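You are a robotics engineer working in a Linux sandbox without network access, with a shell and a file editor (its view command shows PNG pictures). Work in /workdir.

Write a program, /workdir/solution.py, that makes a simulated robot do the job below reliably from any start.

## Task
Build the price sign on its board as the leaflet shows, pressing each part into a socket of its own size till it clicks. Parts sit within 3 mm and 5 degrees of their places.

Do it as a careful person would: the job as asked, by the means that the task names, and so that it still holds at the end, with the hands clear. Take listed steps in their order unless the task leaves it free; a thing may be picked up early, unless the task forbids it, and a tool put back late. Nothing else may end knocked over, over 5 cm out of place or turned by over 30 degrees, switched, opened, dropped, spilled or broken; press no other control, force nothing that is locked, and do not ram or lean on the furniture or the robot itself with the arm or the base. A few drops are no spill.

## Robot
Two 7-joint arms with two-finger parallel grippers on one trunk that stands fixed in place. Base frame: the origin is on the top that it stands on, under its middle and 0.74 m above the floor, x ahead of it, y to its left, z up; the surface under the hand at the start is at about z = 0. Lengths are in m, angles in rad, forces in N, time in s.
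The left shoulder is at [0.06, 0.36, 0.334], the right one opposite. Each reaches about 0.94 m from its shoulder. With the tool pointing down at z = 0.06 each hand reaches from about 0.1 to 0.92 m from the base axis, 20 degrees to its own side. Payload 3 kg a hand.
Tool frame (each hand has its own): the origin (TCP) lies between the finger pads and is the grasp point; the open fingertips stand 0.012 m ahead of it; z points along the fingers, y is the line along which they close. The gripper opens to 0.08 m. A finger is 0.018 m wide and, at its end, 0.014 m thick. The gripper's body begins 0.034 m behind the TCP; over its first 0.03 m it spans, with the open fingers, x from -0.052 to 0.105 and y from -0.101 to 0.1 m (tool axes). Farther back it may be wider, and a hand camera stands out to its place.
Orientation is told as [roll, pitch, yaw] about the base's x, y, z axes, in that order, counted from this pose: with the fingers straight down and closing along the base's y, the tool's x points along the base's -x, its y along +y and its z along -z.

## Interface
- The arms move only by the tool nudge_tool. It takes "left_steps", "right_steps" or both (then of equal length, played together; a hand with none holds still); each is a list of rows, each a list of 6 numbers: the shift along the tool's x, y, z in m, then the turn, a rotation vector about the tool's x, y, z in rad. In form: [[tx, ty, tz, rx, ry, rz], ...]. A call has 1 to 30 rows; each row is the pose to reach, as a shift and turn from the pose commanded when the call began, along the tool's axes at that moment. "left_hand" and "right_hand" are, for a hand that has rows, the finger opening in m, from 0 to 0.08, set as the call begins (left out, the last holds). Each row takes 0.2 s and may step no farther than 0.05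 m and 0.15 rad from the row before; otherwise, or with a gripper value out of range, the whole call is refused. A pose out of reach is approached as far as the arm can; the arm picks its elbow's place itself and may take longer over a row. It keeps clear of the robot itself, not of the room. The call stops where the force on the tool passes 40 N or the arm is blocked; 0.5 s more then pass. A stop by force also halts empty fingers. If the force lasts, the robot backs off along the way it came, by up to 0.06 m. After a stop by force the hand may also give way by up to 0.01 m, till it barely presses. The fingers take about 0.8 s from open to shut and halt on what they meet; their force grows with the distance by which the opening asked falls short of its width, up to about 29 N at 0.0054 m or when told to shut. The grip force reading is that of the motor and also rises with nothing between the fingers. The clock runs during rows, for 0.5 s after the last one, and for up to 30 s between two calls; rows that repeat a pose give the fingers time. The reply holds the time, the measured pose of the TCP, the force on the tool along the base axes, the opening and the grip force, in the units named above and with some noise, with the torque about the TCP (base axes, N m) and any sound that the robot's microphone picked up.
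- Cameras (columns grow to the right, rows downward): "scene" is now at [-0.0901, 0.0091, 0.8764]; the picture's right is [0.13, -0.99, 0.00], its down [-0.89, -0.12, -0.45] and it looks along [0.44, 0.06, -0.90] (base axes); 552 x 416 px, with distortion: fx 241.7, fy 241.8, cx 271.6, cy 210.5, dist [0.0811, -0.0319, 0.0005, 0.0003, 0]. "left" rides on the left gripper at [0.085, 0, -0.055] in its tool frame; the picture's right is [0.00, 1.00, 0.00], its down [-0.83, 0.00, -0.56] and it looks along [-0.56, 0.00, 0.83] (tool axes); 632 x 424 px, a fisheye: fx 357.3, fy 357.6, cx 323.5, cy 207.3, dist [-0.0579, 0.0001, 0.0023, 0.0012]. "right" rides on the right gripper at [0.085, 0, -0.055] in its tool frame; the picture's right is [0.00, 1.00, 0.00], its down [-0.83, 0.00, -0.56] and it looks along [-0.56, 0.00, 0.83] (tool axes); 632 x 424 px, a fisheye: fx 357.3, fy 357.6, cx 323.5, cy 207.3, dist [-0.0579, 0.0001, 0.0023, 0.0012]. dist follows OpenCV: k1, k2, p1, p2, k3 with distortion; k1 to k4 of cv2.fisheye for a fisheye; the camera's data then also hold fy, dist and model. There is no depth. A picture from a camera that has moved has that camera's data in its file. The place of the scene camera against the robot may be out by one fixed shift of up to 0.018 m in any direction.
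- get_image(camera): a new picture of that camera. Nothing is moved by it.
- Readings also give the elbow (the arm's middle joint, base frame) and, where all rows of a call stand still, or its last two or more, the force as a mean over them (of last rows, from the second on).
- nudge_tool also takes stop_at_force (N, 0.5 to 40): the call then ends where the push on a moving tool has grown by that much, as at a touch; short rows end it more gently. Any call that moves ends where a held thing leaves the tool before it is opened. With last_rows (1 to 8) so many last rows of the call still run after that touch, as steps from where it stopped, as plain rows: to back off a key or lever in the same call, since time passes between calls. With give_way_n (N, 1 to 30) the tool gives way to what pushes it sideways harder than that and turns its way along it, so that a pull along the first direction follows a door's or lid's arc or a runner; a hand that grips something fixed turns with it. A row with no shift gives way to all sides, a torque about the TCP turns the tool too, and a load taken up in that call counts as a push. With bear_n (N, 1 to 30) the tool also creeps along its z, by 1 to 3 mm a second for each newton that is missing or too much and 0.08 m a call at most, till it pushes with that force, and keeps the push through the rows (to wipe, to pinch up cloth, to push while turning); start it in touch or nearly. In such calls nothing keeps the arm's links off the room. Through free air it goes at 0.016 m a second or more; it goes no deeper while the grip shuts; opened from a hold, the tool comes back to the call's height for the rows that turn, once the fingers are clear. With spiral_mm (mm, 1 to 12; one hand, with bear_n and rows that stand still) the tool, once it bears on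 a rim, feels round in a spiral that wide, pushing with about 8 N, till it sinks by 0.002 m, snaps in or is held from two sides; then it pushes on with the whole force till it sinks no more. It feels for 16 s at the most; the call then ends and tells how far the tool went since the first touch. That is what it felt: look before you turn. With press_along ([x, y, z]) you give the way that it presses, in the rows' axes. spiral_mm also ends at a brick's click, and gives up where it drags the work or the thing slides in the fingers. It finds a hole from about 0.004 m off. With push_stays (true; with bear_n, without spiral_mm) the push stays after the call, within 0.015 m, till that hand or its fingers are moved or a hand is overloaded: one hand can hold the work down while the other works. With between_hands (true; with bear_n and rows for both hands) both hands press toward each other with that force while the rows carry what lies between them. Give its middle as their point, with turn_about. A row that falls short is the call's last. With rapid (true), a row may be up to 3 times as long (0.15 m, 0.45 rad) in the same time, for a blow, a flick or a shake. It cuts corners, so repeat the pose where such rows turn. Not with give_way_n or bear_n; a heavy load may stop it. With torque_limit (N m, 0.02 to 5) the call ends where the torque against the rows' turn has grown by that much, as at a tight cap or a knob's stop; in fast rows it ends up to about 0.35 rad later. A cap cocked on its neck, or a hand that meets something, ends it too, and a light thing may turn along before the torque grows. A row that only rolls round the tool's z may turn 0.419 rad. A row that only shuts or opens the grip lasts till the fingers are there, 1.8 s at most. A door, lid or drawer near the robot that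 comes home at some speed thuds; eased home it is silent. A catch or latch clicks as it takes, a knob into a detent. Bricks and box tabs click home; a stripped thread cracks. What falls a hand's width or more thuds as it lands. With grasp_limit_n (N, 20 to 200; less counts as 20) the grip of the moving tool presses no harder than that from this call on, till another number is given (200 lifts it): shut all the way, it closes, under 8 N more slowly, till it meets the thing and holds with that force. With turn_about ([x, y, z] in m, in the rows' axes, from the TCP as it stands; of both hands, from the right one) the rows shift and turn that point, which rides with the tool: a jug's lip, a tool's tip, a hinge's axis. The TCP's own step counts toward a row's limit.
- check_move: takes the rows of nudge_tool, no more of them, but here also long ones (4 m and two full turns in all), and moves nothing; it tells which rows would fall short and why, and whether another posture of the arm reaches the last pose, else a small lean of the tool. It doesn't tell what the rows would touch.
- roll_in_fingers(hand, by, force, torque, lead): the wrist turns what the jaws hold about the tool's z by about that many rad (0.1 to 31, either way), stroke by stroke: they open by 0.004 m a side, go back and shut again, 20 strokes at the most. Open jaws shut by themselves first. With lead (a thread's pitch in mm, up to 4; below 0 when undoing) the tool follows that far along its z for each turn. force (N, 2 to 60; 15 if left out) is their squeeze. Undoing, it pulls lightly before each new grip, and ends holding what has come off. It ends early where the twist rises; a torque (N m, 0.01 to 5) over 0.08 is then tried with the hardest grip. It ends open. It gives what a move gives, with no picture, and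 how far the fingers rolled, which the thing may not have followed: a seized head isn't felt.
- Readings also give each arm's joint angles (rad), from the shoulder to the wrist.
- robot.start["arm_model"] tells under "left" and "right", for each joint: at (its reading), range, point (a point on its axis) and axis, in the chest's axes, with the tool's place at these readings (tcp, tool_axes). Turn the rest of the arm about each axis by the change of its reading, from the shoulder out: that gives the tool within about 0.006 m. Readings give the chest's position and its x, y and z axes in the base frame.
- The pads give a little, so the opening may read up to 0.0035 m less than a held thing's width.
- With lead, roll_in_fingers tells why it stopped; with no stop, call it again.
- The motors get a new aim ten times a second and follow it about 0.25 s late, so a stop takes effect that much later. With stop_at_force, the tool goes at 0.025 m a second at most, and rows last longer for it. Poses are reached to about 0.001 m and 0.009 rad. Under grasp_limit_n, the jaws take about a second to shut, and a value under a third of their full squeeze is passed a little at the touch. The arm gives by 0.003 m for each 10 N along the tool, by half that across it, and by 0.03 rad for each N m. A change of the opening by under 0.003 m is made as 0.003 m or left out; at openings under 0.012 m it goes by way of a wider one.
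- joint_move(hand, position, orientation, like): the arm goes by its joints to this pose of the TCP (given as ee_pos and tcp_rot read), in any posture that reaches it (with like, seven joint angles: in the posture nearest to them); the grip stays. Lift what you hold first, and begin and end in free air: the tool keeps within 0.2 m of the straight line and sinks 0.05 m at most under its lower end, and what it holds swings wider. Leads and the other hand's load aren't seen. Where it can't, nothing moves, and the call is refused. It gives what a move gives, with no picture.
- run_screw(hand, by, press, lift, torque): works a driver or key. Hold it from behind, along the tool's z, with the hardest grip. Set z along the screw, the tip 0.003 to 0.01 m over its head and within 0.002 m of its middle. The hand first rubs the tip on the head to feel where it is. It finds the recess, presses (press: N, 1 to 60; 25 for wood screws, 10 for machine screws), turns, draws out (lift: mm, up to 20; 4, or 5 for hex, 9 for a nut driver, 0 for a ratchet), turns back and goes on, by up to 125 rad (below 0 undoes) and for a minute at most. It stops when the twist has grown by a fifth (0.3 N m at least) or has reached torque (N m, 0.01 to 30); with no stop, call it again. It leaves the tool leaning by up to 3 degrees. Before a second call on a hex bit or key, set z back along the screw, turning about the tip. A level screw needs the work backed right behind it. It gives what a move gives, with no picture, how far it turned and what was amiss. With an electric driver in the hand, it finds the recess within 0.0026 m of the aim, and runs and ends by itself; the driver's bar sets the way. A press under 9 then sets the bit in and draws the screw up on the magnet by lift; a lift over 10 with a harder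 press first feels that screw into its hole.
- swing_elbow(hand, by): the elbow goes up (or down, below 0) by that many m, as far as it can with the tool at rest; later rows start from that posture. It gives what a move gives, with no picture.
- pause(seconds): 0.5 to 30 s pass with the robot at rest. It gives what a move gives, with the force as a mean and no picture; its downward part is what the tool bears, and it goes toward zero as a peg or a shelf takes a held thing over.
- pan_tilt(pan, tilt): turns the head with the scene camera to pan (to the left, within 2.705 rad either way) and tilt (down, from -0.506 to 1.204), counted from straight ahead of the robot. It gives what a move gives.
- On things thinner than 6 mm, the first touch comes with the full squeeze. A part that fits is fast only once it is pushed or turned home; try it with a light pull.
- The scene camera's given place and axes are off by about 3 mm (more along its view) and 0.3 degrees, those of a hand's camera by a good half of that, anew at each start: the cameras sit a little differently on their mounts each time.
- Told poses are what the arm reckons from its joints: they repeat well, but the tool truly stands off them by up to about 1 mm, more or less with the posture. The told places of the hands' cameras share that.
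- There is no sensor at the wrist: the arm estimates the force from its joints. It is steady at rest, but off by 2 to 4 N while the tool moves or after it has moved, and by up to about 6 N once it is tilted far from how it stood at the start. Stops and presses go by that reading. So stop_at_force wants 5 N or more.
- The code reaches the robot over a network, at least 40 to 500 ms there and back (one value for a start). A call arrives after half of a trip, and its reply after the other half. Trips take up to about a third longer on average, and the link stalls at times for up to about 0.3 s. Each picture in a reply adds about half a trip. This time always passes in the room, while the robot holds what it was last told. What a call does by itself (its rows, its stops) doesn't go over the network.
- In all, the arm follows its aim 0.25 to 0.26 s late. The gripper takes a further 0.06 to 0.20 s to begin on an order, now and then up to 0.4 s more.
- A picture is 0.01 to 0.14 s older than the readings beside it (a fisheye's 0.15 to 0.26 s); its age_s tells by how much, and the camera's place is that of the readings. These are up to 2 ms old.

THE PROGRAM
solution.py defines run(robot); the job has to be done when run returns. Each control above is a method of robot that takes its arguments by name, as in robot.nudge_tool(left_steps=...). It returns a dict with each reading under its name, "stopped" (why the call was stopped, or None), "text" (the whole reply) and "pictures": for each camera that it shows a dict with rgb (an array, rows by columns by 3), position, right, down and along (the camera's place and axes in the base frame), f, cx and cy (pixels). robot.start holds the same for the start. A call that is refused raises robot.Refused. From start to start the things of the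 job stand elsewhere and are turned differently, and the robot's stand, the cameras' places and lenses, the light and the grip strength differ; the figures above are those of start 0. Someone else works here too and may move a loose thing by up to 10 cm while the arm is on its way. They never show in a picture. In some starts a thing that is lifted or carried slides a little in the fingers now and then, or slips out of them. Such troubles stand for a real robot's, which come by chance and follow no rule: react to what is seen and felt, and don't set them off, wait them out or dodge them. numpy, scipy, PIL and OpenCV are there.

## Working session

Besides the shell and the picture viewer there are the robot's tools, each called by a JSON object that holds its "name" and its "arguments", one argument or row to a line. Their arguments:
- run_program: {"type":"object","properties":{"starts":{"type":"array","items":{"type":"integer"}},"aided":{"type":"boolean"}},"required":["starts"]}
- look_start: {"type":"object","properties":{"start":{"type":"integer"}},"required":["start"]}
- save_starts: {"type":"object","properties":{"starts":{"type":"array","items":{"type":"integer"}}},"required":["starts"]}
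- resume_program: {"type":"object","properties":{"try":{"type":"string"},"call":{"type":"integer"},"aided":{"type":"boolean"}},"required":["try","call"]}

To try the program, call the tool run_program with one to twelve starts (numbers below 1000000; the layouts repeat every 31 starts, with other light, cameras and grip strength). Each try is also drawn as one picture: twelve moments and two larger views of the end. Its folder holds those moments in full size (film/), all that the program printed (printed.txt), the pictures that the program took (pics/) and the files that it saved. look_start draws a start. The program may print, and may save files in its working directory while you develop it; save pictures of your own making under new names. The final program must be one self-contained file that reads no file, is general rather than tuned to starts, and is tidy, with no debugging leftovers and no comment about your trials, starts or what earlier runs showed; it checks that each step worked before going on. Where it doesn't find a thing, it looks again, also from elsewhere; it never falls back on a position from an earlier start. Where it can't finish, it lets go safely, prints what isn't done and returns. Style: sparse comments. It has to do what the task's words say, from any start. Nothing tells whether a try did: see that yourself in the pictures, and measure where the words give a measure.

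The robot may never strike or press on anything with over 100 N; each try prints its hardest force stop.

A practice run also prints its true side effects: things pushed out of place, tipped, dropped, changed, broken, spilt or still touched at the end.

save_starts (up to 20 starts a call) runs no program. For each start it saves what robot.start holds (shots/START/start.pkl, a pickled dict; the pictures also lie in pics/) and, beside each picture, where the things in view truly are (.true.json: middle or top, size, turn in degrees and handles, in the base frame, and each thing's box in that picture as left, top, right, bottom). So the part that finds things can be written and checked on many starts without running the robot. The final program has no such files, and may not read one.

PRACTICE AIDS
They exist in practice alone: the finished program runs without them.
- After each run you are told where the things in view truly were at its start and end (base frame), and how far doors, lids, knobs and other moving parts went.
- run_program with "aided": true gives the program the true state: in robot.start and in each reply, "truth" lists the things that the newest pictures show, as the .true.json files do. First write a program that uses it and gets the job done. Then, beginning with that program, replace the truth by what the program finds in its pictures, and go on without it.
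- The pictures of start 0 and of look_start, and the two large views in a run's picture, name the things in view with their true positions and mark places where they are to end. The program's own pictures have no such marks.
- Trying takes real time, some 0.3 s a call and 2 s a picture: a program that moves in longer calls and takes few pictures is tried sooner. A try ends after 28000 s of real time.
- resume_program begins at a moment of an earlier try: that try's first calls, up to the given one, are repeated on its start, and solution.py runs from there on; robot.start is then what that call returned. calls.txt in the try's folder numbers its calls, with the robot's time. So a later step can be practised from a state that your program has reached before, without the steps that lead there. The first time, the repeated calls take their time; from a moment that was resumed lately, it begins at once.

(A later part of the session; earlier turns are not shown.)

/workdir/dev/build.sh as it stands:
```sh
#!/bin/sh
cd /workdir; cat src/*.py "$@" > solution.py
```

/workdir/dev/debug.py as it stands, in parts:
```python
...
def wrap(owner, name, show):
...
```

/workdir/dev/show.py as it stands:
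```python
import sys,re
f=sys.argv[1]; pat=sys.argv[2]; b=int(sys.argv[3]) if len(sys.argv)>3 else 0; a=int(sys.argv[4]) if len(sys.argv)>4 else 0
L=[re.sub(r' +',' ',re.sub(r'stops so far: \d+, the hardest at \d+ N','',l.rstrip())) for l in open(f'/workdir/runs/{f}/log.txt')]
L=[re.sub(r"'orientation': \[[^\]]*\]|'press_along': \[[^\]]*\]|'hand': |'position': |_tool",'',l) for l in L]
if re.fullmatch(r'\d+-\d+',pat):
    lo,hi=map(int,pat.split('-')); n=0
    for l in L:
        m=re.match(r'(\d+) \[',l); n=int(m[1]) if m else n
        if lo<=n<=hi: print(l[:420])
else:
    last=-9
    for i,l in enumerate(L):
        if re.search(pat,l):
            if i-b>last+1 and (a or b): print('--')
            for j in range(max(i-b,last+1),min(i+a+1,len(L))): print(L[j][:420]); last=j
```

```bash
cd /workdir; cat >> dev/debug.py <<'E'
wrap(Job, 'fetch', lambda r, *a: 'done')
E
sed -i "/^wrap(Job, 'fetch'/d" dev/probe_foot.py; dev/build.sh dev/logged.py dev/debug.py; python3 -c "import solution"; df -h /workdir | tail -1; du -sh runs
```

```text
/dev/vda        252G  7.5G   74G  10% /
5.9G	runs
```

{"name": "run_program", "arguments": {
  "starts": [62,67,69,71,73,74,79,84,87,88,89,92]
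}}

```text
start 62: the program ran to its end; ended at 1188 s after 639 calls; force stops 0; side effects: none; picture: runs/031_start62/film.png
truly, at the start (base frame, m): sign board middle [0.252, 0.032, 0.012], turned -8.0 degrees; short red bar middle [0.265, 0.202, 0.007], turned 155.0 degrees; short red bar middle [0.541, 0.305, 0.007], turned 54.0 degrees; short red bar middle [0.506, 0.19, 0.007], turned -88.0 degrees; long red bar middle [0.456, 0.088, 0.007], turned -140.0 degrees; long red bar middle [0.201, 0.36, 0.007], turned -68.0 degrees; long red bar middle [0.366, -0.126, 0.007], turned 118.0 degrees; long red bar middle [0.315, 0.404, 0.007], turned -20.0 degrees; short green bar middle [0.574, -0.3, 0.006], turned -170.0 degrees; short green bar middle [0.385, -0.24, 0.006], turned 78.0 degrees; short green bar middle [0.326, -0.337, 0.006], turned 44.0 degrees; long green bar middle [0.463, 0.01, 0.006], turned 42.0 degrees; long green bar middle [0.314, -0.24, 0.006], turned 16.0 degrees; long green bar middle [0.218, -0.239, 0.006], turned -70.0 degrees; long green bar middle [0.452, -0.213, 0.006], turned 177.0 degrees; yellow dot middle [0.467, 0.171, 0.007], turned -159.0 degrees
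truly, at the end (base frame, m): sign board middle [0.287, 0.027, 0.012], turned -8.0 degrees; short red bar middle [0.21, -0.045, 0.027], turned -8.0 degrees; short red bar middle [0.229, 0.09, 0.027], turned 172.0 degrees; short red bar middle [0.219, 0.023, 0.027], turned -9.0 degrees; long red bar middle [0.197, 0.06, 0.027], turned -8.0 degrees; long red bar middle [0.188, -0.007, 0.027], turned 172.0 degrees; long red bar middle [0.241, -0.015, 0.027], turned 172.0 degrees; long red bar middle [0.251, 0.052, 0.027], turned -8.0 degrees; short green bar middle [0.324, -0.007, 0.027], turned 172.0 degrees; short green bar middle [0.317, -0.061, 0.027], turned 172.0 degrees; short green bar middle [0.332, 0.046, 0.027], turned 172.0 degrees; long green bar middle [0.342, -0.037, 0.027], turned -8.0 degrees; long green bar middle [0.306, 0.023, 0.027], turned 172.0 degrees; long green bar middle [0.299, -0.031, 0.027], turned 173.0 degrees; long green bar middle [0.35, 0.016, 0.027], turned 172.0 degrees; yellow dot middle [0.267, -0.053, 0.027], turned 82.0 degrees
Trying again: the short green bar is not where it was
The sign is built.

start 67: the program ran to its end; ended at 1060 s after 643 calls; force stops 0; side effects: none; picture: runs/031_start67/film.png
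truly, at the start (base frame, m): sign board middle [0.325, 0.0, 0.012], turned -90.0 degrees; short red bar middle [0.239, 0.321, 0.007], turned -7.0 degrees; short red bar middle [0.338, 0.389, 0.007], turned 4.0 degrees; short red bar middle [0.27, 0.278, 0.007], turned -5.0 degrees; long red bar middle [0.142, -0.051, 0.007], turned -121.0 degrees; long red bar middle [0.135, 0.044, 0.007], turned 84.0 degrees; long red bar middle [0.38, 0.165, 0.007], turned 122.0 degrees; long red bar middle [0.144, 0.18, 0.007], turned 148.0 degrees; short green bar middle [0.18, -0.128, 0.006], turned 26.0 degrees; short green bar middle [0.146, -0.435, 0.006], turned -147.0 degrees; short green bar middle [0.488, -0.067, 0.006], turned -157.0 degrees; long green bar middle [0.354, -0.305, 0.006], turned -27.0 degrees; long green bar middle [0.144, -0.199, 0.006], turned 127.0 degrees; long green bar middle [0.357, -0.233, 0.006], turned -22.0 degrees; long green bar middle [0.295, -0.304, 0.006], turned -169.0 degrees; yellow dot middle [0.343, 0.227, 0.007], turned -47.0 degrees
truly, at the end (base frame, m): sign board middle [0.323, 0.001, 0.012], turned -90.0 degrees; short red bar middle [0.309, 0.067, 0.027], turned -90.0 degrees; short red bar middle [0.241, 0.067, 0.027], turned 90.0 degrees; short red bar middle [0.377, 0.067, 0.027], turned 90.0 degrees; long red bar middle [0.275, 0.094, 0.027], turned -90.0 degrees; long red bar middle [0.343, 0.094, 0.027], turned -90.0 degrees; long red bar middle [0.343, 0.04, 0.027], turned -90.0 degrees; long red bar middle [0.275, 0.04, 0.027], turned 90.0 degrees; short green bar middle [0.348, -0.041, 0.027], turned 90.0 degrees; short green bar middle [0.24, -0.041, 0.027], turned -90.0 degrees; short green bar middle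 [0.294, -0.041, 0.027], turned -89.0 degrees; long green bar middle [0.321, -0.019, 0.027], turned -90.0 degrees; long green bar middle [0.267, -0.063, 0.027], turned -90.0 degrees; long green bar middle [0.321, -0.063, 0.027], turned -90.0 degrees; long green bar middle [0.267, -0.019, 0.027], turned -90.0 degrees; yellow dot middle [0.241, 0.009, 0.027], turned 180.0 degrees
The sign is built.

start 69: the program ran to its end; ended at 1052 s after 658 calls; force stops 1, the hardest at 40 N; side effects: none; picture: runs/031_start69/film.png
truly, at the start (base frame, m): sign board middle [0.316, -0.11, 0.012], turned -87.0 degrees; short red bar middle [0.459, -0.062, 0.007], turned -97.0 degrees; short red bar middle [0.351, 0.14, 0.007], turned -95.0 degrees; short red bar middle [0.288, 0.069, 0.007], turned 127.0 degrees; long red bar middle [0.403, 0.314, 0.007], turned 114.0 degrees; long red bar middle [0.225, 0.192, 0.007], turned 93.0 degrees; long red bar middle [0.496, 0.081, 0.007], turned -155.0 degrees; long red bar middle [0.102, 0.02, 0.007], turned 112.0 degrees; short green bar middle [0.462, -0.457, 0.006], turned -4.0 degrees; short green bar middle [0.449, -0.341, 0.006], turned -159.0 degrees; short green bar middle [0.29, -0.302, 0.006], turned 87.0 degrees; long green bar middle [0.359, -0.468, 0.006], turned -80.0 degrees; long green bar middle [0.299, -0.396, 0.006], turned -151.0 degrees; long green bar middle [0.063, -0.221, 0.006], turned -50.0 degrees; yellow dot middle [0.286, 0.146, 0.007], turned -153.0 degrees; blue driver middle [0.445, -0.399, 0.01], turned 20.0 degrees
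truly, at the end (base frame, m): sign board middle [0.313, -0.108, 0.012], turned -88.0 degrees; short red bar middle [0.229, -0.046, 0.027], turned 92.0 degrees; short red bar middle [0.297, -0.043, 0.027], turned 92.0 degrees; short red bar middle [0.365, -0.04, 0.027], turned 92.0 degrees; long red bar middle [0.262, -0.017, 0.027], turned 93.0 degrees; long red bar middle [0.33, -0.015, 0.027], turned -88.0 degrees; long red bar middle [0.332, -0.068, 0.027], turned 92.0 degrees; long red bar middle [0.264, -0.071, 0.027], turned -88.0 degrees; short green bar middle [0.232, -0.154, 0.027], turned 92.0 degrees; short green bar middle [0.286, -0.151, 0.027], turned 92.0 degrees; short green bar middle [0.34, -0.149, 0.027], turned 92.0 degrees; long green bar middle [0.258, -0.13, 0.027], turned -88.0 degrees; long green bar middle [0.312, -0.128, 0.027], turned -88.0 degrees; long green bar middle [0.26, -0.174, 0.027], turned -88.0 degrees; long green bar middle [0.314, -0.172, 0.027], turned 92.0 degrees; yellow dot middle [0.231, -0.104, 0.027], turned -178.0 degrees
Trying again: the short red bar lies otherwise than it seemed
The sign is built.

start 71: the program ran to its end; ended at 1176 s after 701 calls; force stops 0; side effects: none; picture: runs/031_start71/film.png
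truly, at the start (base frame, m): sign board middle [0.21, 0.135, 0.012], turned -76.0 degrees; short red bar middle [0.33, 0.334, 0.007], turned 71.0 degrees; short red bar middle [0.256, 0.368, 0.007], turned 62.0 degrees; short red bar middle [0.344, 0.532, 0.007], turned -142.0 degrees; long red bar middle [0.472, 0.143, 0.007], turned -91.0 degrees; long red bar middle [0.405, 0.406, 0.007], turned 101.0 degrees; long red bar middle [0.365, 0.172, 0.007], turned -173.0 degrees; long red bar middle [0.261, 0.479, 0.007], turned 99.0 degrees; short green bar middle [0.273, -0.084, 0.006], turned -163.0 degrees; short green bar middle [0.39, -0.006, 0.006], turned 69.0 degrees; short green bar middle [0.403, -0.266, 0.006], turned -69.0 degrees; long green bar middle [0.36, -0.193, 0.006], turned -21.0 degrees; long green bar middle [0.558, -0.208, 0.006], turned -26.0 degrees; long green bar middle [0.446, 0.071, 0.006], turned -69.0 degrees; long green bar middle [0.208, -0.248, 0.006], turned -85.0 degrees; yellow dot middle [0.432, 0.484, 0.007], turned -118.0 degrees
truly, at the end (base frame, m): sign board middle [0.228, 0.12, 0.012], turned -87.0 degrees; short red bar middle [0.278, 0.189, 0.027], turned 93.0 degrees; short red bar middle [0.143, 0.181, 0.027], turned 93.0 degrees; short red bar middle [0.21, 0.185, 0.027], turned 93.0 degrees; long red bar middle [0.175, 0.21, 0.027], turned 93.0 degrees; long red bar middle [0.178, 0.156, 0.027], turned 93.0 degrees; long red bar middle [0.246, 0.16, 0.027], turned 93.0 degrees; long red bar middle [0.243, 0.214, 0.027], turned 93.0 degrees; short green bar middle [0.201, 0.076, 0.027], turned -87.0 degrees; short green bar middle [0.255, 0.079, 0.027], turned 93.0 degrees; short green bar middle [0.147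, 0.074, 0.027], turned -87.0 degrees; long green bar middle [0.23, 0.056, 0.027], turned 93.0 degrees; long green bar middle [0.227, 0.1, 0.027], turned -86.0 degrees; long green bar middle [0.176, 0.053, 0.027], turned 93.0 degrees; long green bar middle [0.173, 0.097, 0.027], turned -87.0 degrees; yellow dot middle [0.146, 0.123, 0.027], turned 93.0 degrees
Trying again: the yellow dot slipped out
The sign is built.

start 73: the program ran to its end; ended at 1316 s after 793 calls; force stops 2, the hardest at 40 N; side effects: none; picture: runs/031_start73/film.png
truly, at the start (base frame, m): sign board middle [0.322, 0.408, 0.012], turned -89.0 degrees; short red bar middle [0.174, 0.313, 0.007], turned -47.0 degrees; short red bar middle [0.438, 0.75, 0.007], turned -17.0 degrees; short red bar middle [0.47, 0.417, 0.007], turned 165.0 degrees; long red bar middle [0.199, 0.637, 0.007], turned 130.0 degrees; long red bar middle [0.323, 0.727, 0.007], turned 135.0 degrees; long red bar middle [0.311, 0.592, 0.007], turned -55.0 degrees; short green bar middle [0.25, 0.052, 0.006], turned -11.0 degrees; short green bar middle [0.269, 0.115, 0.006], turned 12.0 degrees; short green bar middle [0.375, 0.195, 0.006], turned 88.0 degrees; long green bar middle [0.187, 0.2, 0.006], turned -140.0 degrees; long green bar middle [0.355, 0.069, 0.006], turned 172.0 degrees; long green bar middle [0.438, 0.196, 0.006], turned 94.0 degrees; long green bar middle [0.503, 0.093, 0.006], turned -163.0 degrees; yellow dot middle [0.233, 0.571, 0.007], turned -1.0 degrees; blue driver middle [0.314, 0.235, 0.01], turned -179.0 degrees
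truly, at the end (base frame, m): sign board middle [0.355, 0.404, 0.012], turned -88.0 degrees; short red bar middle [0.271, 0.467, 0.027], turned -88.0 degrees; short red bar middle [0.407, 0.472, 0.027], turned 92.0 degrees; short red bar middle [0.339, 0.469, 0.027], turned -87.0 degrees; long red bar middle [0.306, 0.441, 0.027], turned 92.0 degrees; long red bar middle [0.372, 0.498, 0.027], turned -88.0 degrees; long red bar middle [0.374, 0.444, 0.027], turned 93.0 degrees; long red bar middle [0.304, 0.495, 0.027], turned 92.0 degrees; short green bar middle [0.274, 0.359, 0.027], turned -88.0 degrees; short green bar middle [0.328, 0.361, 0.027], turned 92.0 degrees; short green bar middle [0.382, 0.363, 0.027], turned 92.0 degrees; long green bar middle [0.3, 0.382, 0.027], turned -87.0 degrees; long green bar middle [0.354, 0.384, 0.027], turned -88.0 degrees; long green bar middle [0.356, 0.34, 0.027], turned 92.0 degrees; long green bar middle [0.302, 0.338, 0.027], turned 92.0 degrees; yellow dot middle [0.273, 0.409, 0.027], turned 92.0 degrees
Trying again: the long red bar slipped out
Trying again: the yellow dot slipped out
The sign is built.

start 74: the program ran to its end; ended at 1555 s after 875 calls; force stops 0; side effects: none; picture: runs/031_start74/film.png
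truly, at the start (base frame, m): sign board middle [0.123, 0.677, 0.012], turned -16.0 degrees; short red bar middle [0.343, 0.674, 0.007], turned -78.0 degrees; short red bar middle [0.41, 1.12, 0.007], turned 82.0 degrees; short red bar middle [0.38, 0.591, 0.007], turned 142.0 degrees; long red bar middle [0.332, 0.744, 0.007], turned 70.0 degrees; long red bar middle [0.374, 1.018, 0.007], turned -168.0 degrees; long red bar middle [0.476, 0.819, 0.007], turned -170.0 degrees; long red bar middle [0.401, 0.849, 0.007], turned -59.0 degrees; short green bar middle [0.444, 0.442, 0.006], turned -103.0 degrees; short green bar middle [0.334, 0.425, 0.006], turned 106.0 degrees; short green bar middle [0.446, 0.629, 0.006], turned 167.0 degrees; long green bar middle [0.33, 0.498, 0.006], turned 108.0 degrees; long green bar middle [0.408, 0.543, 0.006], turned -91.0 degrees; long green bar middle [0.416, 0.682, 0.006], turned -60.0 degrees; long green bar middle [0.099, 0.46, 0.006], turned 33.0 degrees; yellow dot middle [0.14, 1.021, 0.007], turned 27.0 degrees
truly, at the end (base frame, m): sign board middle [0.121, 0.675, 0.012], turned -16.0 degrees; short red bar middle [0.072, 0.745, 0.027], turned 165.0 degrees; short red bar middle [0.035, 0.614, 0.027], turned -16.0 degrees; short red bar middle [0.054, 0.68, 0.027], turned 164.0 degrees; long red bar middle [0.07, 0.64, 0.027], turned -16.0 degrees; long red bar middle [0.089, 0.705, 0.027], turned -15.0 degrees; long red bar middle [0.037, 0.72, 0.027], turned -16.0 degrees; long red bar middle [0.018, 0.654, 0.027], turned -16.0 degrees; short green bar middle [0.153, 0.636, 0.027], turned 164.0 degrees; short green bar middle [0.139, 0.584, 0.027], turned -16.0 degrees; short green bar middle [0.168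, 0.687, 0.027], turned 164.0 degrees; long green bar middle [0.167, 0.604, 0.027], turned -16.0 degrees; long green bar middle [0.14, 0.668, 0.027], turned -16.0 degrees; long green bar middle [0.182, 0.655, 0.027], turned -16.0 degrees; long green bar middle [0.125, 0.616, 0.027], turned -16.0 degrees; yellow dot middle [0.091, 0.598, 0.027], turned 74.0 degrees
Trying again: the short red bar is not where it was
Trying again: the fingers missed the short red bar
Trying again: the fingers missed the short red bar
Trying again: the fingers missed the short red bar
The sign is built.

start 79: the program ran to its end; ended at 1185 s after 660 calls; force stops 1, the hardest at 52 N; side effects: none; picture: runs/031_start79/film.png
truly, at the start (base frame, m): sign board middle [0.276, 0.067, 0.012], turned -178.0 degrees; short red bar middle [0.343, 0.309, 0.007], turned 41.0 degrees; short red bar middle [0.468, 0.186, 0.007], turned 57.0 degrees; short red bar middle [0.464, 0.016, 0.007], turned -150.0 degrees; long red bar middle [0.204, 0.315, 0.007], turned 106.0 degrees; long red bar middle [0.46, 0.318, 0.007], turned -176.0 degrees; long red bar middle [0.369, 0.463, 0.007], turned 65.0 degrees; long red bar middle [0.216, 0.418, 0.007], turned -113.0 degrees; short green bar middle [0.505, -0.3, 0.006], turned -152.0 degrees; short green bar middle [0.407, -0.256, 0.006], turned -66.0 degrees; short green bar middle [0.144, -0.277, 0.006], turned 86.0 degrees; long green bar middle [0.117, -0.093, 0.006], turned -33.0 degrees; long green bar middle [0.321, -0.299, 0.006], turned -170.0 degrees; long green bar middle [0.358, -0.171, 0.006], turned 7.0 degrees; long green bar middle [0.213, -0.164, 0.006], turned 89.0 degrees; yellow dot middle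 [0.377, 0.24, 0.007], turned 144.0 degrees
truly, at the end (base frame, m): sign board middle [0.273, 0.062, 0.012], turned -178.0 degrees; short red bar middle [0.339, 0.079, 0.027], turned 2.0 degrees; short red bar middle [0.341, 0.011, 0.027], turned -178.0 degrees; short red bar middle [0.336, 0.147, 0.027], turned -178.0 degrees; long red bar middle [0.364, 0.114, 0.027], turned 3.0 degrees; long red bar middle [0.313, 0.044, 0.027], turned -178.0 degrees; long red bar middle [0.367, 0.046, 0.027], turned 2.0 degrees; long red bar middle [0.31, 0.112, 0.027], turned -178.0 degrees; short green bar middle [0.23, 0.09, 0.027], turned -178.0 degrees; short green bar middle [0.232, 0.036, 0.027], turned -178.0 degrees; short green bar middle [0.228, 0.144, 0.027], turned -178.0 degrees; long green bar middle [0.207, 0.116, 0.027], turned -178.0 degrees; long green bar middle [0.251, 0.118, 0.027], turned -178.0 degrees; long green bar middle [0.209, 0.062, 0.027], turned -178.0 degrees; long green bar middle [0.253, 0.064, 0.027], turned -178.0 degrees; yellow dot middle [0.278, 0.145, 0.027], turned 92.0 degrees
Trying again: the fingers missed the short green bar
The sign is built.

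start 84: the program ran to its end; ended at 1675 s after 905 calls; force stops 0; side effects: none; picture: runs/031_start84/film.png
truly, at the start (base frame, m): sign board middle [0.372, 0.336, 0.012], turned 4.0 degrees; short red bar middle [0.539, 0.542, 0.007], turned 31.0 degrees; short red bar middle [0.117, 0.478, 0.007], turned 39.0 degrees; short red bar middle [0.186, 0.467, 0.007], turned -159.0 degrees; long red bar middle [0.471, 0.641, 0.007], turned 38.0 degrees; long red bar middle [0.098, 0.547, 0.007], turned 84.0 degrees; long red bar middle [0.197, 0.69, 0.007], turned 22.0 degrees; long red bar middle [0.415, 0.566, 0.007], turned 92.0 degrees; short green bar middle [0.418, 0.146, 0.006], turned -120.0 degrees; short green bar middle [0.223, -0.126, 0.006], turned 130.0 degrees; short green bar middle [0.331, -0.041, 0.006], turned -91.0 degrees; long green bar middle [0.324, -0.11, 0.006], turned -84.0 degrees; long green bar middle [0.418, 0.05, 0.006], turned -9.0 degrees; long green bar middle [0.31, 0.113, 0.006], turned 140.0 degrees; long green bar middle [0.104, -0.024, 0.006], turned -168.0 degrees; yellow dot middle [0.193, 0.574, 0.007], turned 178.0 degrees
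truly, at the end (base frame, m): sign board middle [0.367, 0.332, 0.012], turned 4.0 degrees; short red bar middle [0.307, 0.246, 0.027], turned 4.0 degrees; short red bar middle [0.302, 0.314, 0.027], turned -177.0 degrees; short red bar middle [0.297, 0.382, 0.027], turned -176.0 degrees; long red bar middle [0.277, 0.278, 0.027], turned -176.0 degrees; long red bar middle [0.272, 0.346, 0.027], turned -175.0 degrees; long red bar middle [0.326, 0.35, 0.027], turned 4.0 degrees; long red bar middle [0.331, 0.282, 0.027], turned 4.0 degrees; short green bar middle [0.411, 0.307, 0.027], turned -176.0 degrees; short green bar middle [0.407, 0.36, 0.027], turned -176.0 degrees; short green bar middle [0.414, 0.253, 0.027], turned -175.0 degrees; long green bar middle [0.387, 0.332, 0.027], turned 4.0 degrees; long green bar middle [0.43, 0.335, 0.027], turned 4.0 degrees; long green bar middle [0.434, 0.281, 0.027], turned -176.0 degrees; long green bar middle [0.391, 0.278, 0.027], turned -176.0 degrees; yellow dot middle [0.364, 0.25, 0.027], turned 94.0 degrees
Trying again: the long red bar is not where it was
Trying again: the blue driver is not in its socket
Trying again: the visor slipped out
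Trying again: the fingers did not get hold of the visor
Trying again: the fingers did not get hold of the visor
Trying again: the fingers did not get hold of the visor
Trying again: the fingers did not get hold of the visor
Trying again: the fingers did not get hold of the visor
Trying again: the fingers did not get hold of the visor
Trying again: the fingers did not get hold of the visor
Trying again: the fingers did not get hold of the visor
Trying again: the fingers did not get hold of the visor
The sign is built.

start 87: the program ran to its end; ended at 1151 s after 666 calls; force stops 1, the hardest at 40 N; side effects: none; picture: runs/031_start87/film.png
truly, at the start (base frame, m): sign board middle [0.324, 0.111, 0.012], turned -90.0 degrees; short red bar middle [0.291, 0.405, 0.007], turned 39.0 degrees; short red bar middle [0.341, 0.516, 0.007], turned 15.0 degrees; short red bar middle [0.179, 0.131, 0.007], turned -87.0 degrees; long red bar middle [0.466, 0.054, 0.007], turned -42.0 degrees; long red bar middle [0.256, 0.329, 0.007], turned -52.0 degrees; long red bar middle [0.45, 0.299, 0.007], turned 128.0 degrees; long red bar middle [0.549, 0.354, 0.007], turned 159.0 degrees; short green bar middle [0.284, -0.252, 0.006], turned -153.0 degrees; short green bar middle [0.323, -0.142, 0.006], turned -98.0 degrees; short green bar middle [0.49, -0.17, 0.006], turned -30.0 degrees; long green bar middle [0.195, -0.104, 0.006], turned -139.0 degrees; long green bar middle [0.264, -0.119, 0.006], turned 160.0 degrees; long green bar middle [0.09, 0.111, 0.006], turned -115.0 degrees; long green bar middle [0.173, -0.181, 0.006], turned -48.0 degrees; blue driver middle [0.375, -0.144, 0.01], turned 152.0 degrees
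truly, at the end (base frame, m): sign board middle [0.322, 0.11, 0.012], turned -89.0 degrees; short red bar middle [0.239, 0.174, 0.027], turned 91.0 degrees; short red bar middle [0.307, 0.176, 0.027], turned -89.0 degrees; short red bar middle [0.375, 0.177, 0.027], turned 91.0 degrees; long red bar middle [0.341, 0.149, 0.027], turned 91.0 degrees; long red bar middle [0.272, 0.202, 0.027], turned 91.0 degrees; long red bar middle [0.273, 0.148, 0.027], turned 91.0 degrees; long red bar middle [0.34, 0.203, 0.027], turned 91.0 degrees; short green bar middle [0.24, 0.066, 0.027], turned 91.0 degrees; short green bar middle [0.294, 0.067, 0.027], turned -89.0 degrees; short green bar middle [0.348, 0.068, 0.027], turned 91.0 degrees; long green bar middle [0.266, 0.089, 0.027], turned -89.0 degrees; long green bar middle [0.267, 0.045, 0.027], turned -89.0 degrees; long green bar middle [0.32, 0.09, 0.027], turned -89.0 degrees; long green bar middle [0.321, 0.046, 0.027], turned 91.0 degrees; yellow dot middle [0.24, 0.116, 0.027], turned 180.0 degrees
Trying again: the long red bar is not where it was
Trying again: the fingers missed the yellow dot
The sign is built.

start 88: the program ran to its end; ended at 1162 s after 709 calls; force stops 0; side effects: none; picture: runs/031_start88/film.png
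truly, at the start (base frame, m): sign board middle [0.216, 0.003, 0.012], turned 17.0 degrees; short red bar middle [0.197, 0.221, 0.007], turned 139.0 degrees; short red bar middle [0.35, 0.312, 0.007], turned 98.0 degrees; short red bar middle [0.038, 0.191, 0.007], turned -53.0 degrees; long red bar middle [0.376, 0.399, 0.007], turned -84.0 degrees; long red bar middle [0.237, 0.407, 0.007], turned -69.0 degrees; long red bar middle [0.415, 0.291, 0.007], turned -99.0 degrees; long red bar middle [0.27, 0.278, 0.007], turned -140.0 degrees; short green bar middle [0.074, -0.162, 0.006], turned 36.0 degrees; short green bar middle [0.219, -0.411, 0.006], turned 102.0 degrees; short green bar middle [0.424, 0.031, 0.006], turned -81.0 degrees; long green bar middle [0.415, -0.309, 0.006], turned -1.0 degrees; long green bar middle [0.422, -0.035, 0.006], turned -109.0 degrees; long green bar middle [0.188, -0.191, 0.006], turned 18.0 degrees; long green bar middle [0.273, -0.349, 0.006], turned -62.0 degrees; yellow dot middle [0.274, 0.495, 0.007], turned 2.0 degrees
truly, at the end (base frame, m): sign board middle [0.245, -0.014, 0.012], turned 17.0 degrees; short red bar middle [0.186, -0.046, 0.027], turned 17.0 degrees; short red bar middle [0.205, -0.112, 0.027], turned 16.0 degrees; short red bar middle [0.166, 0.019, 0.027], turned 16.0 degrees; long red bar middle [0.17, -0.087, 0.027], turned 17.0 degrees; long red bar middle [0.202, -0.006, 0.027], turned 17.0 degrees; long red bar middle [0.15, -0.022, 0.027], turned 17.0 degrees; long red bar middle [0.221, -0.071, 0.027], turned -163.0 degrees; short green bar middle [0.294, -0.03, 0.027], turned -163.0 degrees; short green bar middle [0.309, -0.081, 0.027], turned 17.0 degrees; short green bar middle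 [0.278, 0.022, 0.027], turned -163.0 degrees; long green bar middle [0.307, 0.003, 0.027], turned 17.0 degrees; long green bar middle [0.322, -0.049, 0.027], turned -163.0 degrees; long green bar middle [0.28, -0.062, 0.027], turned -163.0 degrees; long green bar middle [0.265, -0.01, 0.027], turned -163.0 degrees; yellow dot middle [0.261, -0.095, 0.027], turned -73.0 degrees
The sign is built.

start 89: the program ran to its end; ended at 1056 s after 657 calls; force stops 1, the hardest at 40 N; side effects: none; picture: runs/031_start89/film.png
truly, at the start (base frame, m): sign board middle [0.294, 0.075, 0.012], turned -90.0 degrees; short red bar middle [0.198, 0.282, 0.007], turned 64.0 degrees; short red bar middle [0.416, 0.26, 0.007], turned 14.0 degrees; short red bar middle [0.277, 0.367, 0.007], turned -18.0 degrees; long red bar middle [0.375, 0.438, 0.007], turned -112.0 degrees; long red bar middle [0.483, 0.175, 0.007], turned -98.0 degrees; long red bar middle [0.49, 0.277, 0.007], turned 123.0 degrees; long red bar middle [0.323, 0.25, 0.007], turned -85.0 degrees; short green bar middle [0.188, -0.272, 0.006], turned 115.0 degrees; short green bar middle [0.268, -0.267, 0.006], turned 64.0 degrees; short green bar middle [0.201, -0.085, 0.006], turned 86.0 degrees; long green bar middle [0.175, -0.197, 0.006], turned 61.0 degrees; long green bar middle [0.438, 0.108, 0.006], turned 25.0 degrees; long green bar middle [0.455, -0.092, 0.006], turned -155.0 degrees; long green bar middle [0.311, -0.117, 0.006], turned -17.0 degrees; yellow dot middle [0.508, 0.218, 0.007], turned 18.0 degrees
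truly, at the end (base frame, m): sign board middle [0.29, 0.074, 0.012], turned -89.0 degrees; short red bar middle [0.207, 0.138, 0.027], turned 91.0 degrees; short red bar middle [0.343, 0.14, 0.027], turned -89.0 degrees; short red bar middle [0.275, 0.139, 0.027], turned 91.0 degrees; long red bar middle [0.308, 0.167, 0.027], turned 91.0 degrees; long red bar middle [0.24, 0.166, 0.027], turned 91.0 degrees; long red bar middle [0.241, 0.112, 0.027], turned 91.0 degrees; long red bar middle [0.309, 0.113, 0.027], turned 91.0 degrees; short green bar middle [0.208, 0.03, 0.027], turned 91.0 degrees; short green bar middle [0.316, 0.032, 0.027], turned 91.0 degrees; short green bar middle [0.262, 0.031, 0.027], turned 91.0 degrees; long green bar middle [0.288, 0.054, 0.027], turned -88.0 degrees; long green bar middle [0.234, 0.053, 0.027], turned 91.0 degrees; long green bar middle [0.289, 0.01, 0.027], turned -89.0 degrees; long green bar middle [0.235, 0.009, 0.027], turned 91.0 degrees; yellow dot middle [0.208, 0.08, 0.027], turned -179.0 degrees
The sign is built.

start 92: the program ran to its end; ended at 1014 s after 612 calls; force stops 0; side effects: none; picture: runs/031_start92/film.png
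truly, at the start (base frame, m): sign board middle [0.325, 0.1, 0.012], turned -90.0 degrees; short red bar middle [0.338, 0.395, 0.007], turned -23.0 degrees; short red bar middle [0.175, 0.246, 0.007], turned 118.0 degrees; short red bar middle [0.46, 0.089, 0.007], turned -68.0 degrees; long red bar middle [0.155, 0.172, 0.007], turned 59.0 degrees; long red bar middle [0.322, 0.284, 0.007], turned -113.0 degrees; long red bar middle [0.273, 0.499, 0.007], turned -119.0 degrees; long red bar middle [0.43, 0.327, 0.007], turned 50.0 degrees; short green bar middle [0.174, 0.104, 0.006], turned -103.0 degrees; short green bar middle [0.296, -0.235, 0.006], turned 91.0 degrees; short green bar middle [0.202, -0.258, 0.006], turned -81.0 degrees; long green bar middle [0.409, -0.119, 0.006], turned -25.0 degrees; long green bar middle [0.266, -0.141, 0.006], turned 65.0 degrees; long green bar middle [0.395, -0.264, 0.006], turned 164.0 degrees; long green bar middle [0.462, -0.237, 0.006], turned -30.0 degrees; yellow dot middle [0.398, 0.258, 0.007], turned -82.0 degrees
truly, at the end (base frame, m): sign board middle [0.322, 0.097, 0.012], turned -90.0 degrees; short red bar middle [0.375, 0.163, 0.027], turned 91.0 degrees; short red bar middle [0.239, 0.163, 0.027], turned -90.0 degrees; short red bar middle [0.307, 0.163, 0.027], turned 90.0 degrees; long red bar middle [0.341, 0.136, 0.027], turned 90.0 degrees; long red bar middle [0.341, 0.19, 0.027], turned -90.0 degrees; long red bar middle [0.273, 0.19, 0.027], turned 90.0 degrees; long red bar middle [0.273, 0.136, 0.027], turned 90.0 degrees; short green bar middle [0.239, 0.055, 0.027], turned 90.0 degrees; short green bar middle [0.347, 0.055, 0.027], turned 90.0 degrees; short green bar middle [0.293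, 0.055, 0.027], turned 90.0 degrees; long green bar middle [0.266, 0.033, 0.027], turned -90.0 degrees; long green bar middle [0.32, 0.077, 0.027], turned -90.0 degrees; long green bar middle [0.266, 0.077, 0.027], turned -90.0 degrees; long green bar middle [0.32, 0.033, 0.027], turned 90.0 degrees; yellow dot middle [0.24, 0.105, 0.027], turned -179.0 degrees
The sign is built.
```

```bash
cd /workdir; ls runs/031_start84/film; ls runs/031_start84/pics | tail -3; python3 dev/show.py 031_start84 'TROUBLE|find_fallen|proud|press_top|fetch|==== .*(driver|visor)' | grep -v -E 'mount TROUBLE|rescue TROUBLE' | tail -62 | cut -c1-220
```

```text
00_0s.png
01_67s.png
02_107s.png
03_179s.png
04_277s.png
05_385s.png
06_591s.png
07_769s.png
08_946s.png
09_1169s.png
10_1377s.png
11_1675s.png
960_left.png
965_left.json
965_left.png
 # proud (0.2s) 0.92
 # proud (0.1s) 0.07
 # proud (0.3s) 0.7
 # press_top (0.0s) True
 # proud (0.2s) -0.32
 # proud (0.2s) -0.51
 # proud (0.2s) -0.32
 # find_fallen (0.3s) 1 views None None socket False
 # find_fallen (0.3s) 1 views None None socket False
 # find_fallen (0.3s) 1 views None None socket False
 # find_fallen (0.4s) 1 views None None socket False
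 # find_fallen (0.4s) 1 views None None socket False
 # find_fallen (0.3s) 1 views None None socket False
 # find_fallen (0.5s) 1 views None None socket False
 # find_fallen (0.3s) 1 views None None socket False
 # proud (0.2s) -0.17
 # choose (0.0s) ==== right cost 2.44 blue driver/1 [501.11 186.82 10. ] 84 s=0.72 spot None
 # proud (0.2s) inf
 # insert TROUBLE ('the blue driver is not in its socket', array([0.47, 0.32, 0.02]))
 # choose (0.4s) ==== left cost 4.48 blue driver/0 [526.06 321.25 8.7 ] -95 s=0.59 spot [ 440.98 175.62 8.7 729.01 1759.99 1759.99]
 # choose (0.0s) ==== right cost 0.82 blue driver/0 [448.38 184.24 8.7 ] 135 s=0.76 spot None
 # proud (0.2s) 1.08
 # proud (0.2s) -0.75
 # choose (0.1s) ==== left cost 4.44 visor/0 [327.28 510.33 5.67] 85 s=0.90 spot None
 # go TROUBLE ('the visor slipped out', array([0.38, 0.44, 0. ]))
 # hand_over TROUBLE ('the visor slipped out', array([0.38, 0.44, 0. ]))
 # find_fallen (0.9s) 1 views visor/0 [419.74 454.42 15.54] 114 s=1.16 [113.96 14.52 101.54] socket False
 # find_fallen (3.0s) 4 views visor/0 [419.53 455.09 15.15] 114 s=1.05 [113.72 15.37 101.92] socket False
 # fetch TROUBLE ('the fingers did not get hold of the visor', array([0.42, 0.46, 0.02]))
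 # find_fallen (0.8s) 1 views visor/0 [418.05 458.68 17.56] -71 s=1.11 [ -70.96 -10.45 -121.56] socket False
 # find_fallen (2.9s) 4 views visor/0 [420.99 455.29 17.19] 119 s=0.86 [118.55 14.85 95.07] socket False
 # fetch TROUBLE ('the fingers did not get hold of the visor', array([0.42, 0.46, 0.02]))
 # find_fallen (0.8s) 1 views visor/0 [420.66 451.73 21.91] 112 s=1.12 [112.12 15.07 116.32] socket False
 # find_fallen (2.8s) 4 views visor/0 [419.69 455.59 16.14] 112 s=1.09 [112.13 16.7 108.09] socket False
 # fetch TROUBLE ('the fingers did not get hold of the visor', array([0.42, 0.46, 0.02]))
 # find_fallen (0.8s) 1 views visor/0 [420.72 457.59 23. ] 116 s=1.04 [115.65 6.89 132.51] socket False
 # find_fallen (3.3s) 4 views visor/0 [419.24 455.92 16.22] 113 s=0.99 [113.07 15.87 106.71] socket False
 # fetch TROUBLE ('the fingers did not get hold of the visor', array([0.42, 0.46, 0.02]))
 # find_fallen (0.9s) 1 views visor/0 [420.72 449.09 23.99] 114 s=1.14 [114.38 3.6 105.99] socket False
 # find_fallen (2.9s) 4 views visor/0 [420.2 451.98 17.55] 110 s=0.93 [110.21 14.93 100.19] socket False
 # fetch TROUBLE ('the fingers did not get hold of the visor', array([0.42, 0.45, 0.02]))
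 # find_fallen (0.8s) 1 views visor/0 [421.98 457.24 23.88] 116 s=1.09 [116.26 16.23 137. ] socket False
 # find_fallen (2.9s) 4 views visor/0 [421.5 454.71 16.45] 117 s=0.89 [117.28 11.3 104.23] socket False
 # fetch TROUBLE ('the fingers did not get hold of the visor', array([0.42, 0.45, 0.02]))
 # find_fallen (0.9s) 1 views visor/0 [417.5 456.14 16.43] -77 s=0.99 [-76.8 -13.61 -97.01] socket False
 # find_fallen (2.9s) 4 views visor/0 [421.42 456.1 15.62] 116 s=1.04 [116.04 15.27 99.67] socket False
 # fetch TROUBLE ('the fingers did not get hold of the visor', array([0.42, 0.46, 0.02]))
 # find_fallen (0.7s) 1 views visor/0 [415.49 458.86 17.65] -72 s=0.97 [-72.18 -20.56 104.56] socket False
 # find_fallen (2.9s) 4 views visor/0 [422.02 452.73 18.03] 114 s=1.03 [114.4 12.14 101.03] socket False
 # fetch TROUBLE ('the fingers did not get hold of the visor', array([0.42, 0.45, 0.02]))
 # find_fallen (0.8s) 1 views visor/0 [421.54 458.12 16.94] -66 s=1.15 [ -66.37 -11.78 -117.48] socket False
 # find_fallen (2.9s) 4 views visor/0 [421.54 456.41 16.77] 116 s=0.92 [115.69 14.1 105.19] socket False
 # fetch TROUBLE ('the fingers did not get hold of the visor', array([0.42, 0.46, 0.02]))
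 # find_fallen (0.8s) 1 views visor/0 [427.41 447.36 27.12] 119 s=1.06 [118.85 1.81 112.88] socket False
 # find_fallen (2.6s) 4 views visor/0 [422.74 460.16 22.39] 111 s=0.95 [110.89 15.65 70.19] socket False
 # fetch (0.4s) done
 # find_fallen (0.9s) 1 views visor/0 [183.1 212.25 16.62] -60 s=0.67 [-60.22 12.66 115.18] socket False
 # choose (0.1s) ==== right cost 1.67 visor/0 [352.07 124.91 5.67] -67 s=0.84 spot None
 # proud (0.1s) None
 # choose (0.4s) ==== right cost 4.44 visor/0 [184.17 203.36 5.67] -51 s=0.79 spot [ 221.32 75.96 9.37 800.89 1933.52 1617.99]
 # choose (0.0s) ==== right cost 1.78 visor/0 [235.64 89.92 5.67] 134 s=0.81 spot None
 # proud (0.2s) None
```

```bash
cd /workdir; ls; ls src dev; wc -l src/*.py; ls runs | tail -20
```

```text
__pycache__
dev
pics
runs
shots
solution.py
src
start0
dev:
balls.py
board0.py
board1.py
build.sh
c41.py
cache
clicks.py
common.py
dead.py
dead2.py
dead3.py
dead4.py
debug.py
dims.py
dims2.py
driver_cases.pkl
drops.py
drv.py
drv2.py
drv3.py
e1.py
ed.py
f0.txt
f1.txt
fake.py
fing.py
fing2.py
geo.py
gtest.py
hand0.py
jm.py
keep.pkl
keep.py
keep2.py
keep3.py
kin0.py
kin1.py
lib0.py
logged.py
m0.png
m1.png
m2.png
m3.png
maps.py
mont.py
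moved.py
ortho.py
pics.py
probe1.py
probe10.py
probe2.py
probe3.py
probe4.py
probe5.py
probe6.py
probe7.py
probe8.py
probe9.py
probe_drag.py
probe_foot.py
probe_keep.py
pushes.py
r0.txt
r1.txt
refs.pkl
refs.py
refs2.py
refs3.py
regress.py
replay.py
show.py
src_v1
sub.py
survey_only.py
t.py
t1.py
t10.py
t11.py
t12.py
t13.py
t2.py
t3.py
t4.py
t5.py
t6.py
t7.py
t8.py
t9.py
ttr.py

src:
a_head.py
b_shape.py
c_cam.py
d_things.py
d_vision.py
d_world.py
d_y_traces.py
e_arm.py
f_plan.py
f_plan2.py
g_hand.py
h_job.py
    74 src/a_head.py
    80 src/b_shape.py
   161 src/c_cam.py
   114 src/d_things.py
   222 src/d_vision.py
   133 src/d_world.py
    81 src/d_y_traces.py
   113 src/e_arm.py
   146 src/f_plan.py
   121 src/f_plan2.py
   156 src/g_hand.py
   684 src/h_job.py
  2085 total
028_start10
028_start4
029_start10
029_start4
030_start10
030_start25
030_start4
030_start9
031_start62
031_start67
031_start69
031_start71
031_start73
031_start74
031_start79
031_start84
031_start87
031_start88
031_start89
031_start92
```

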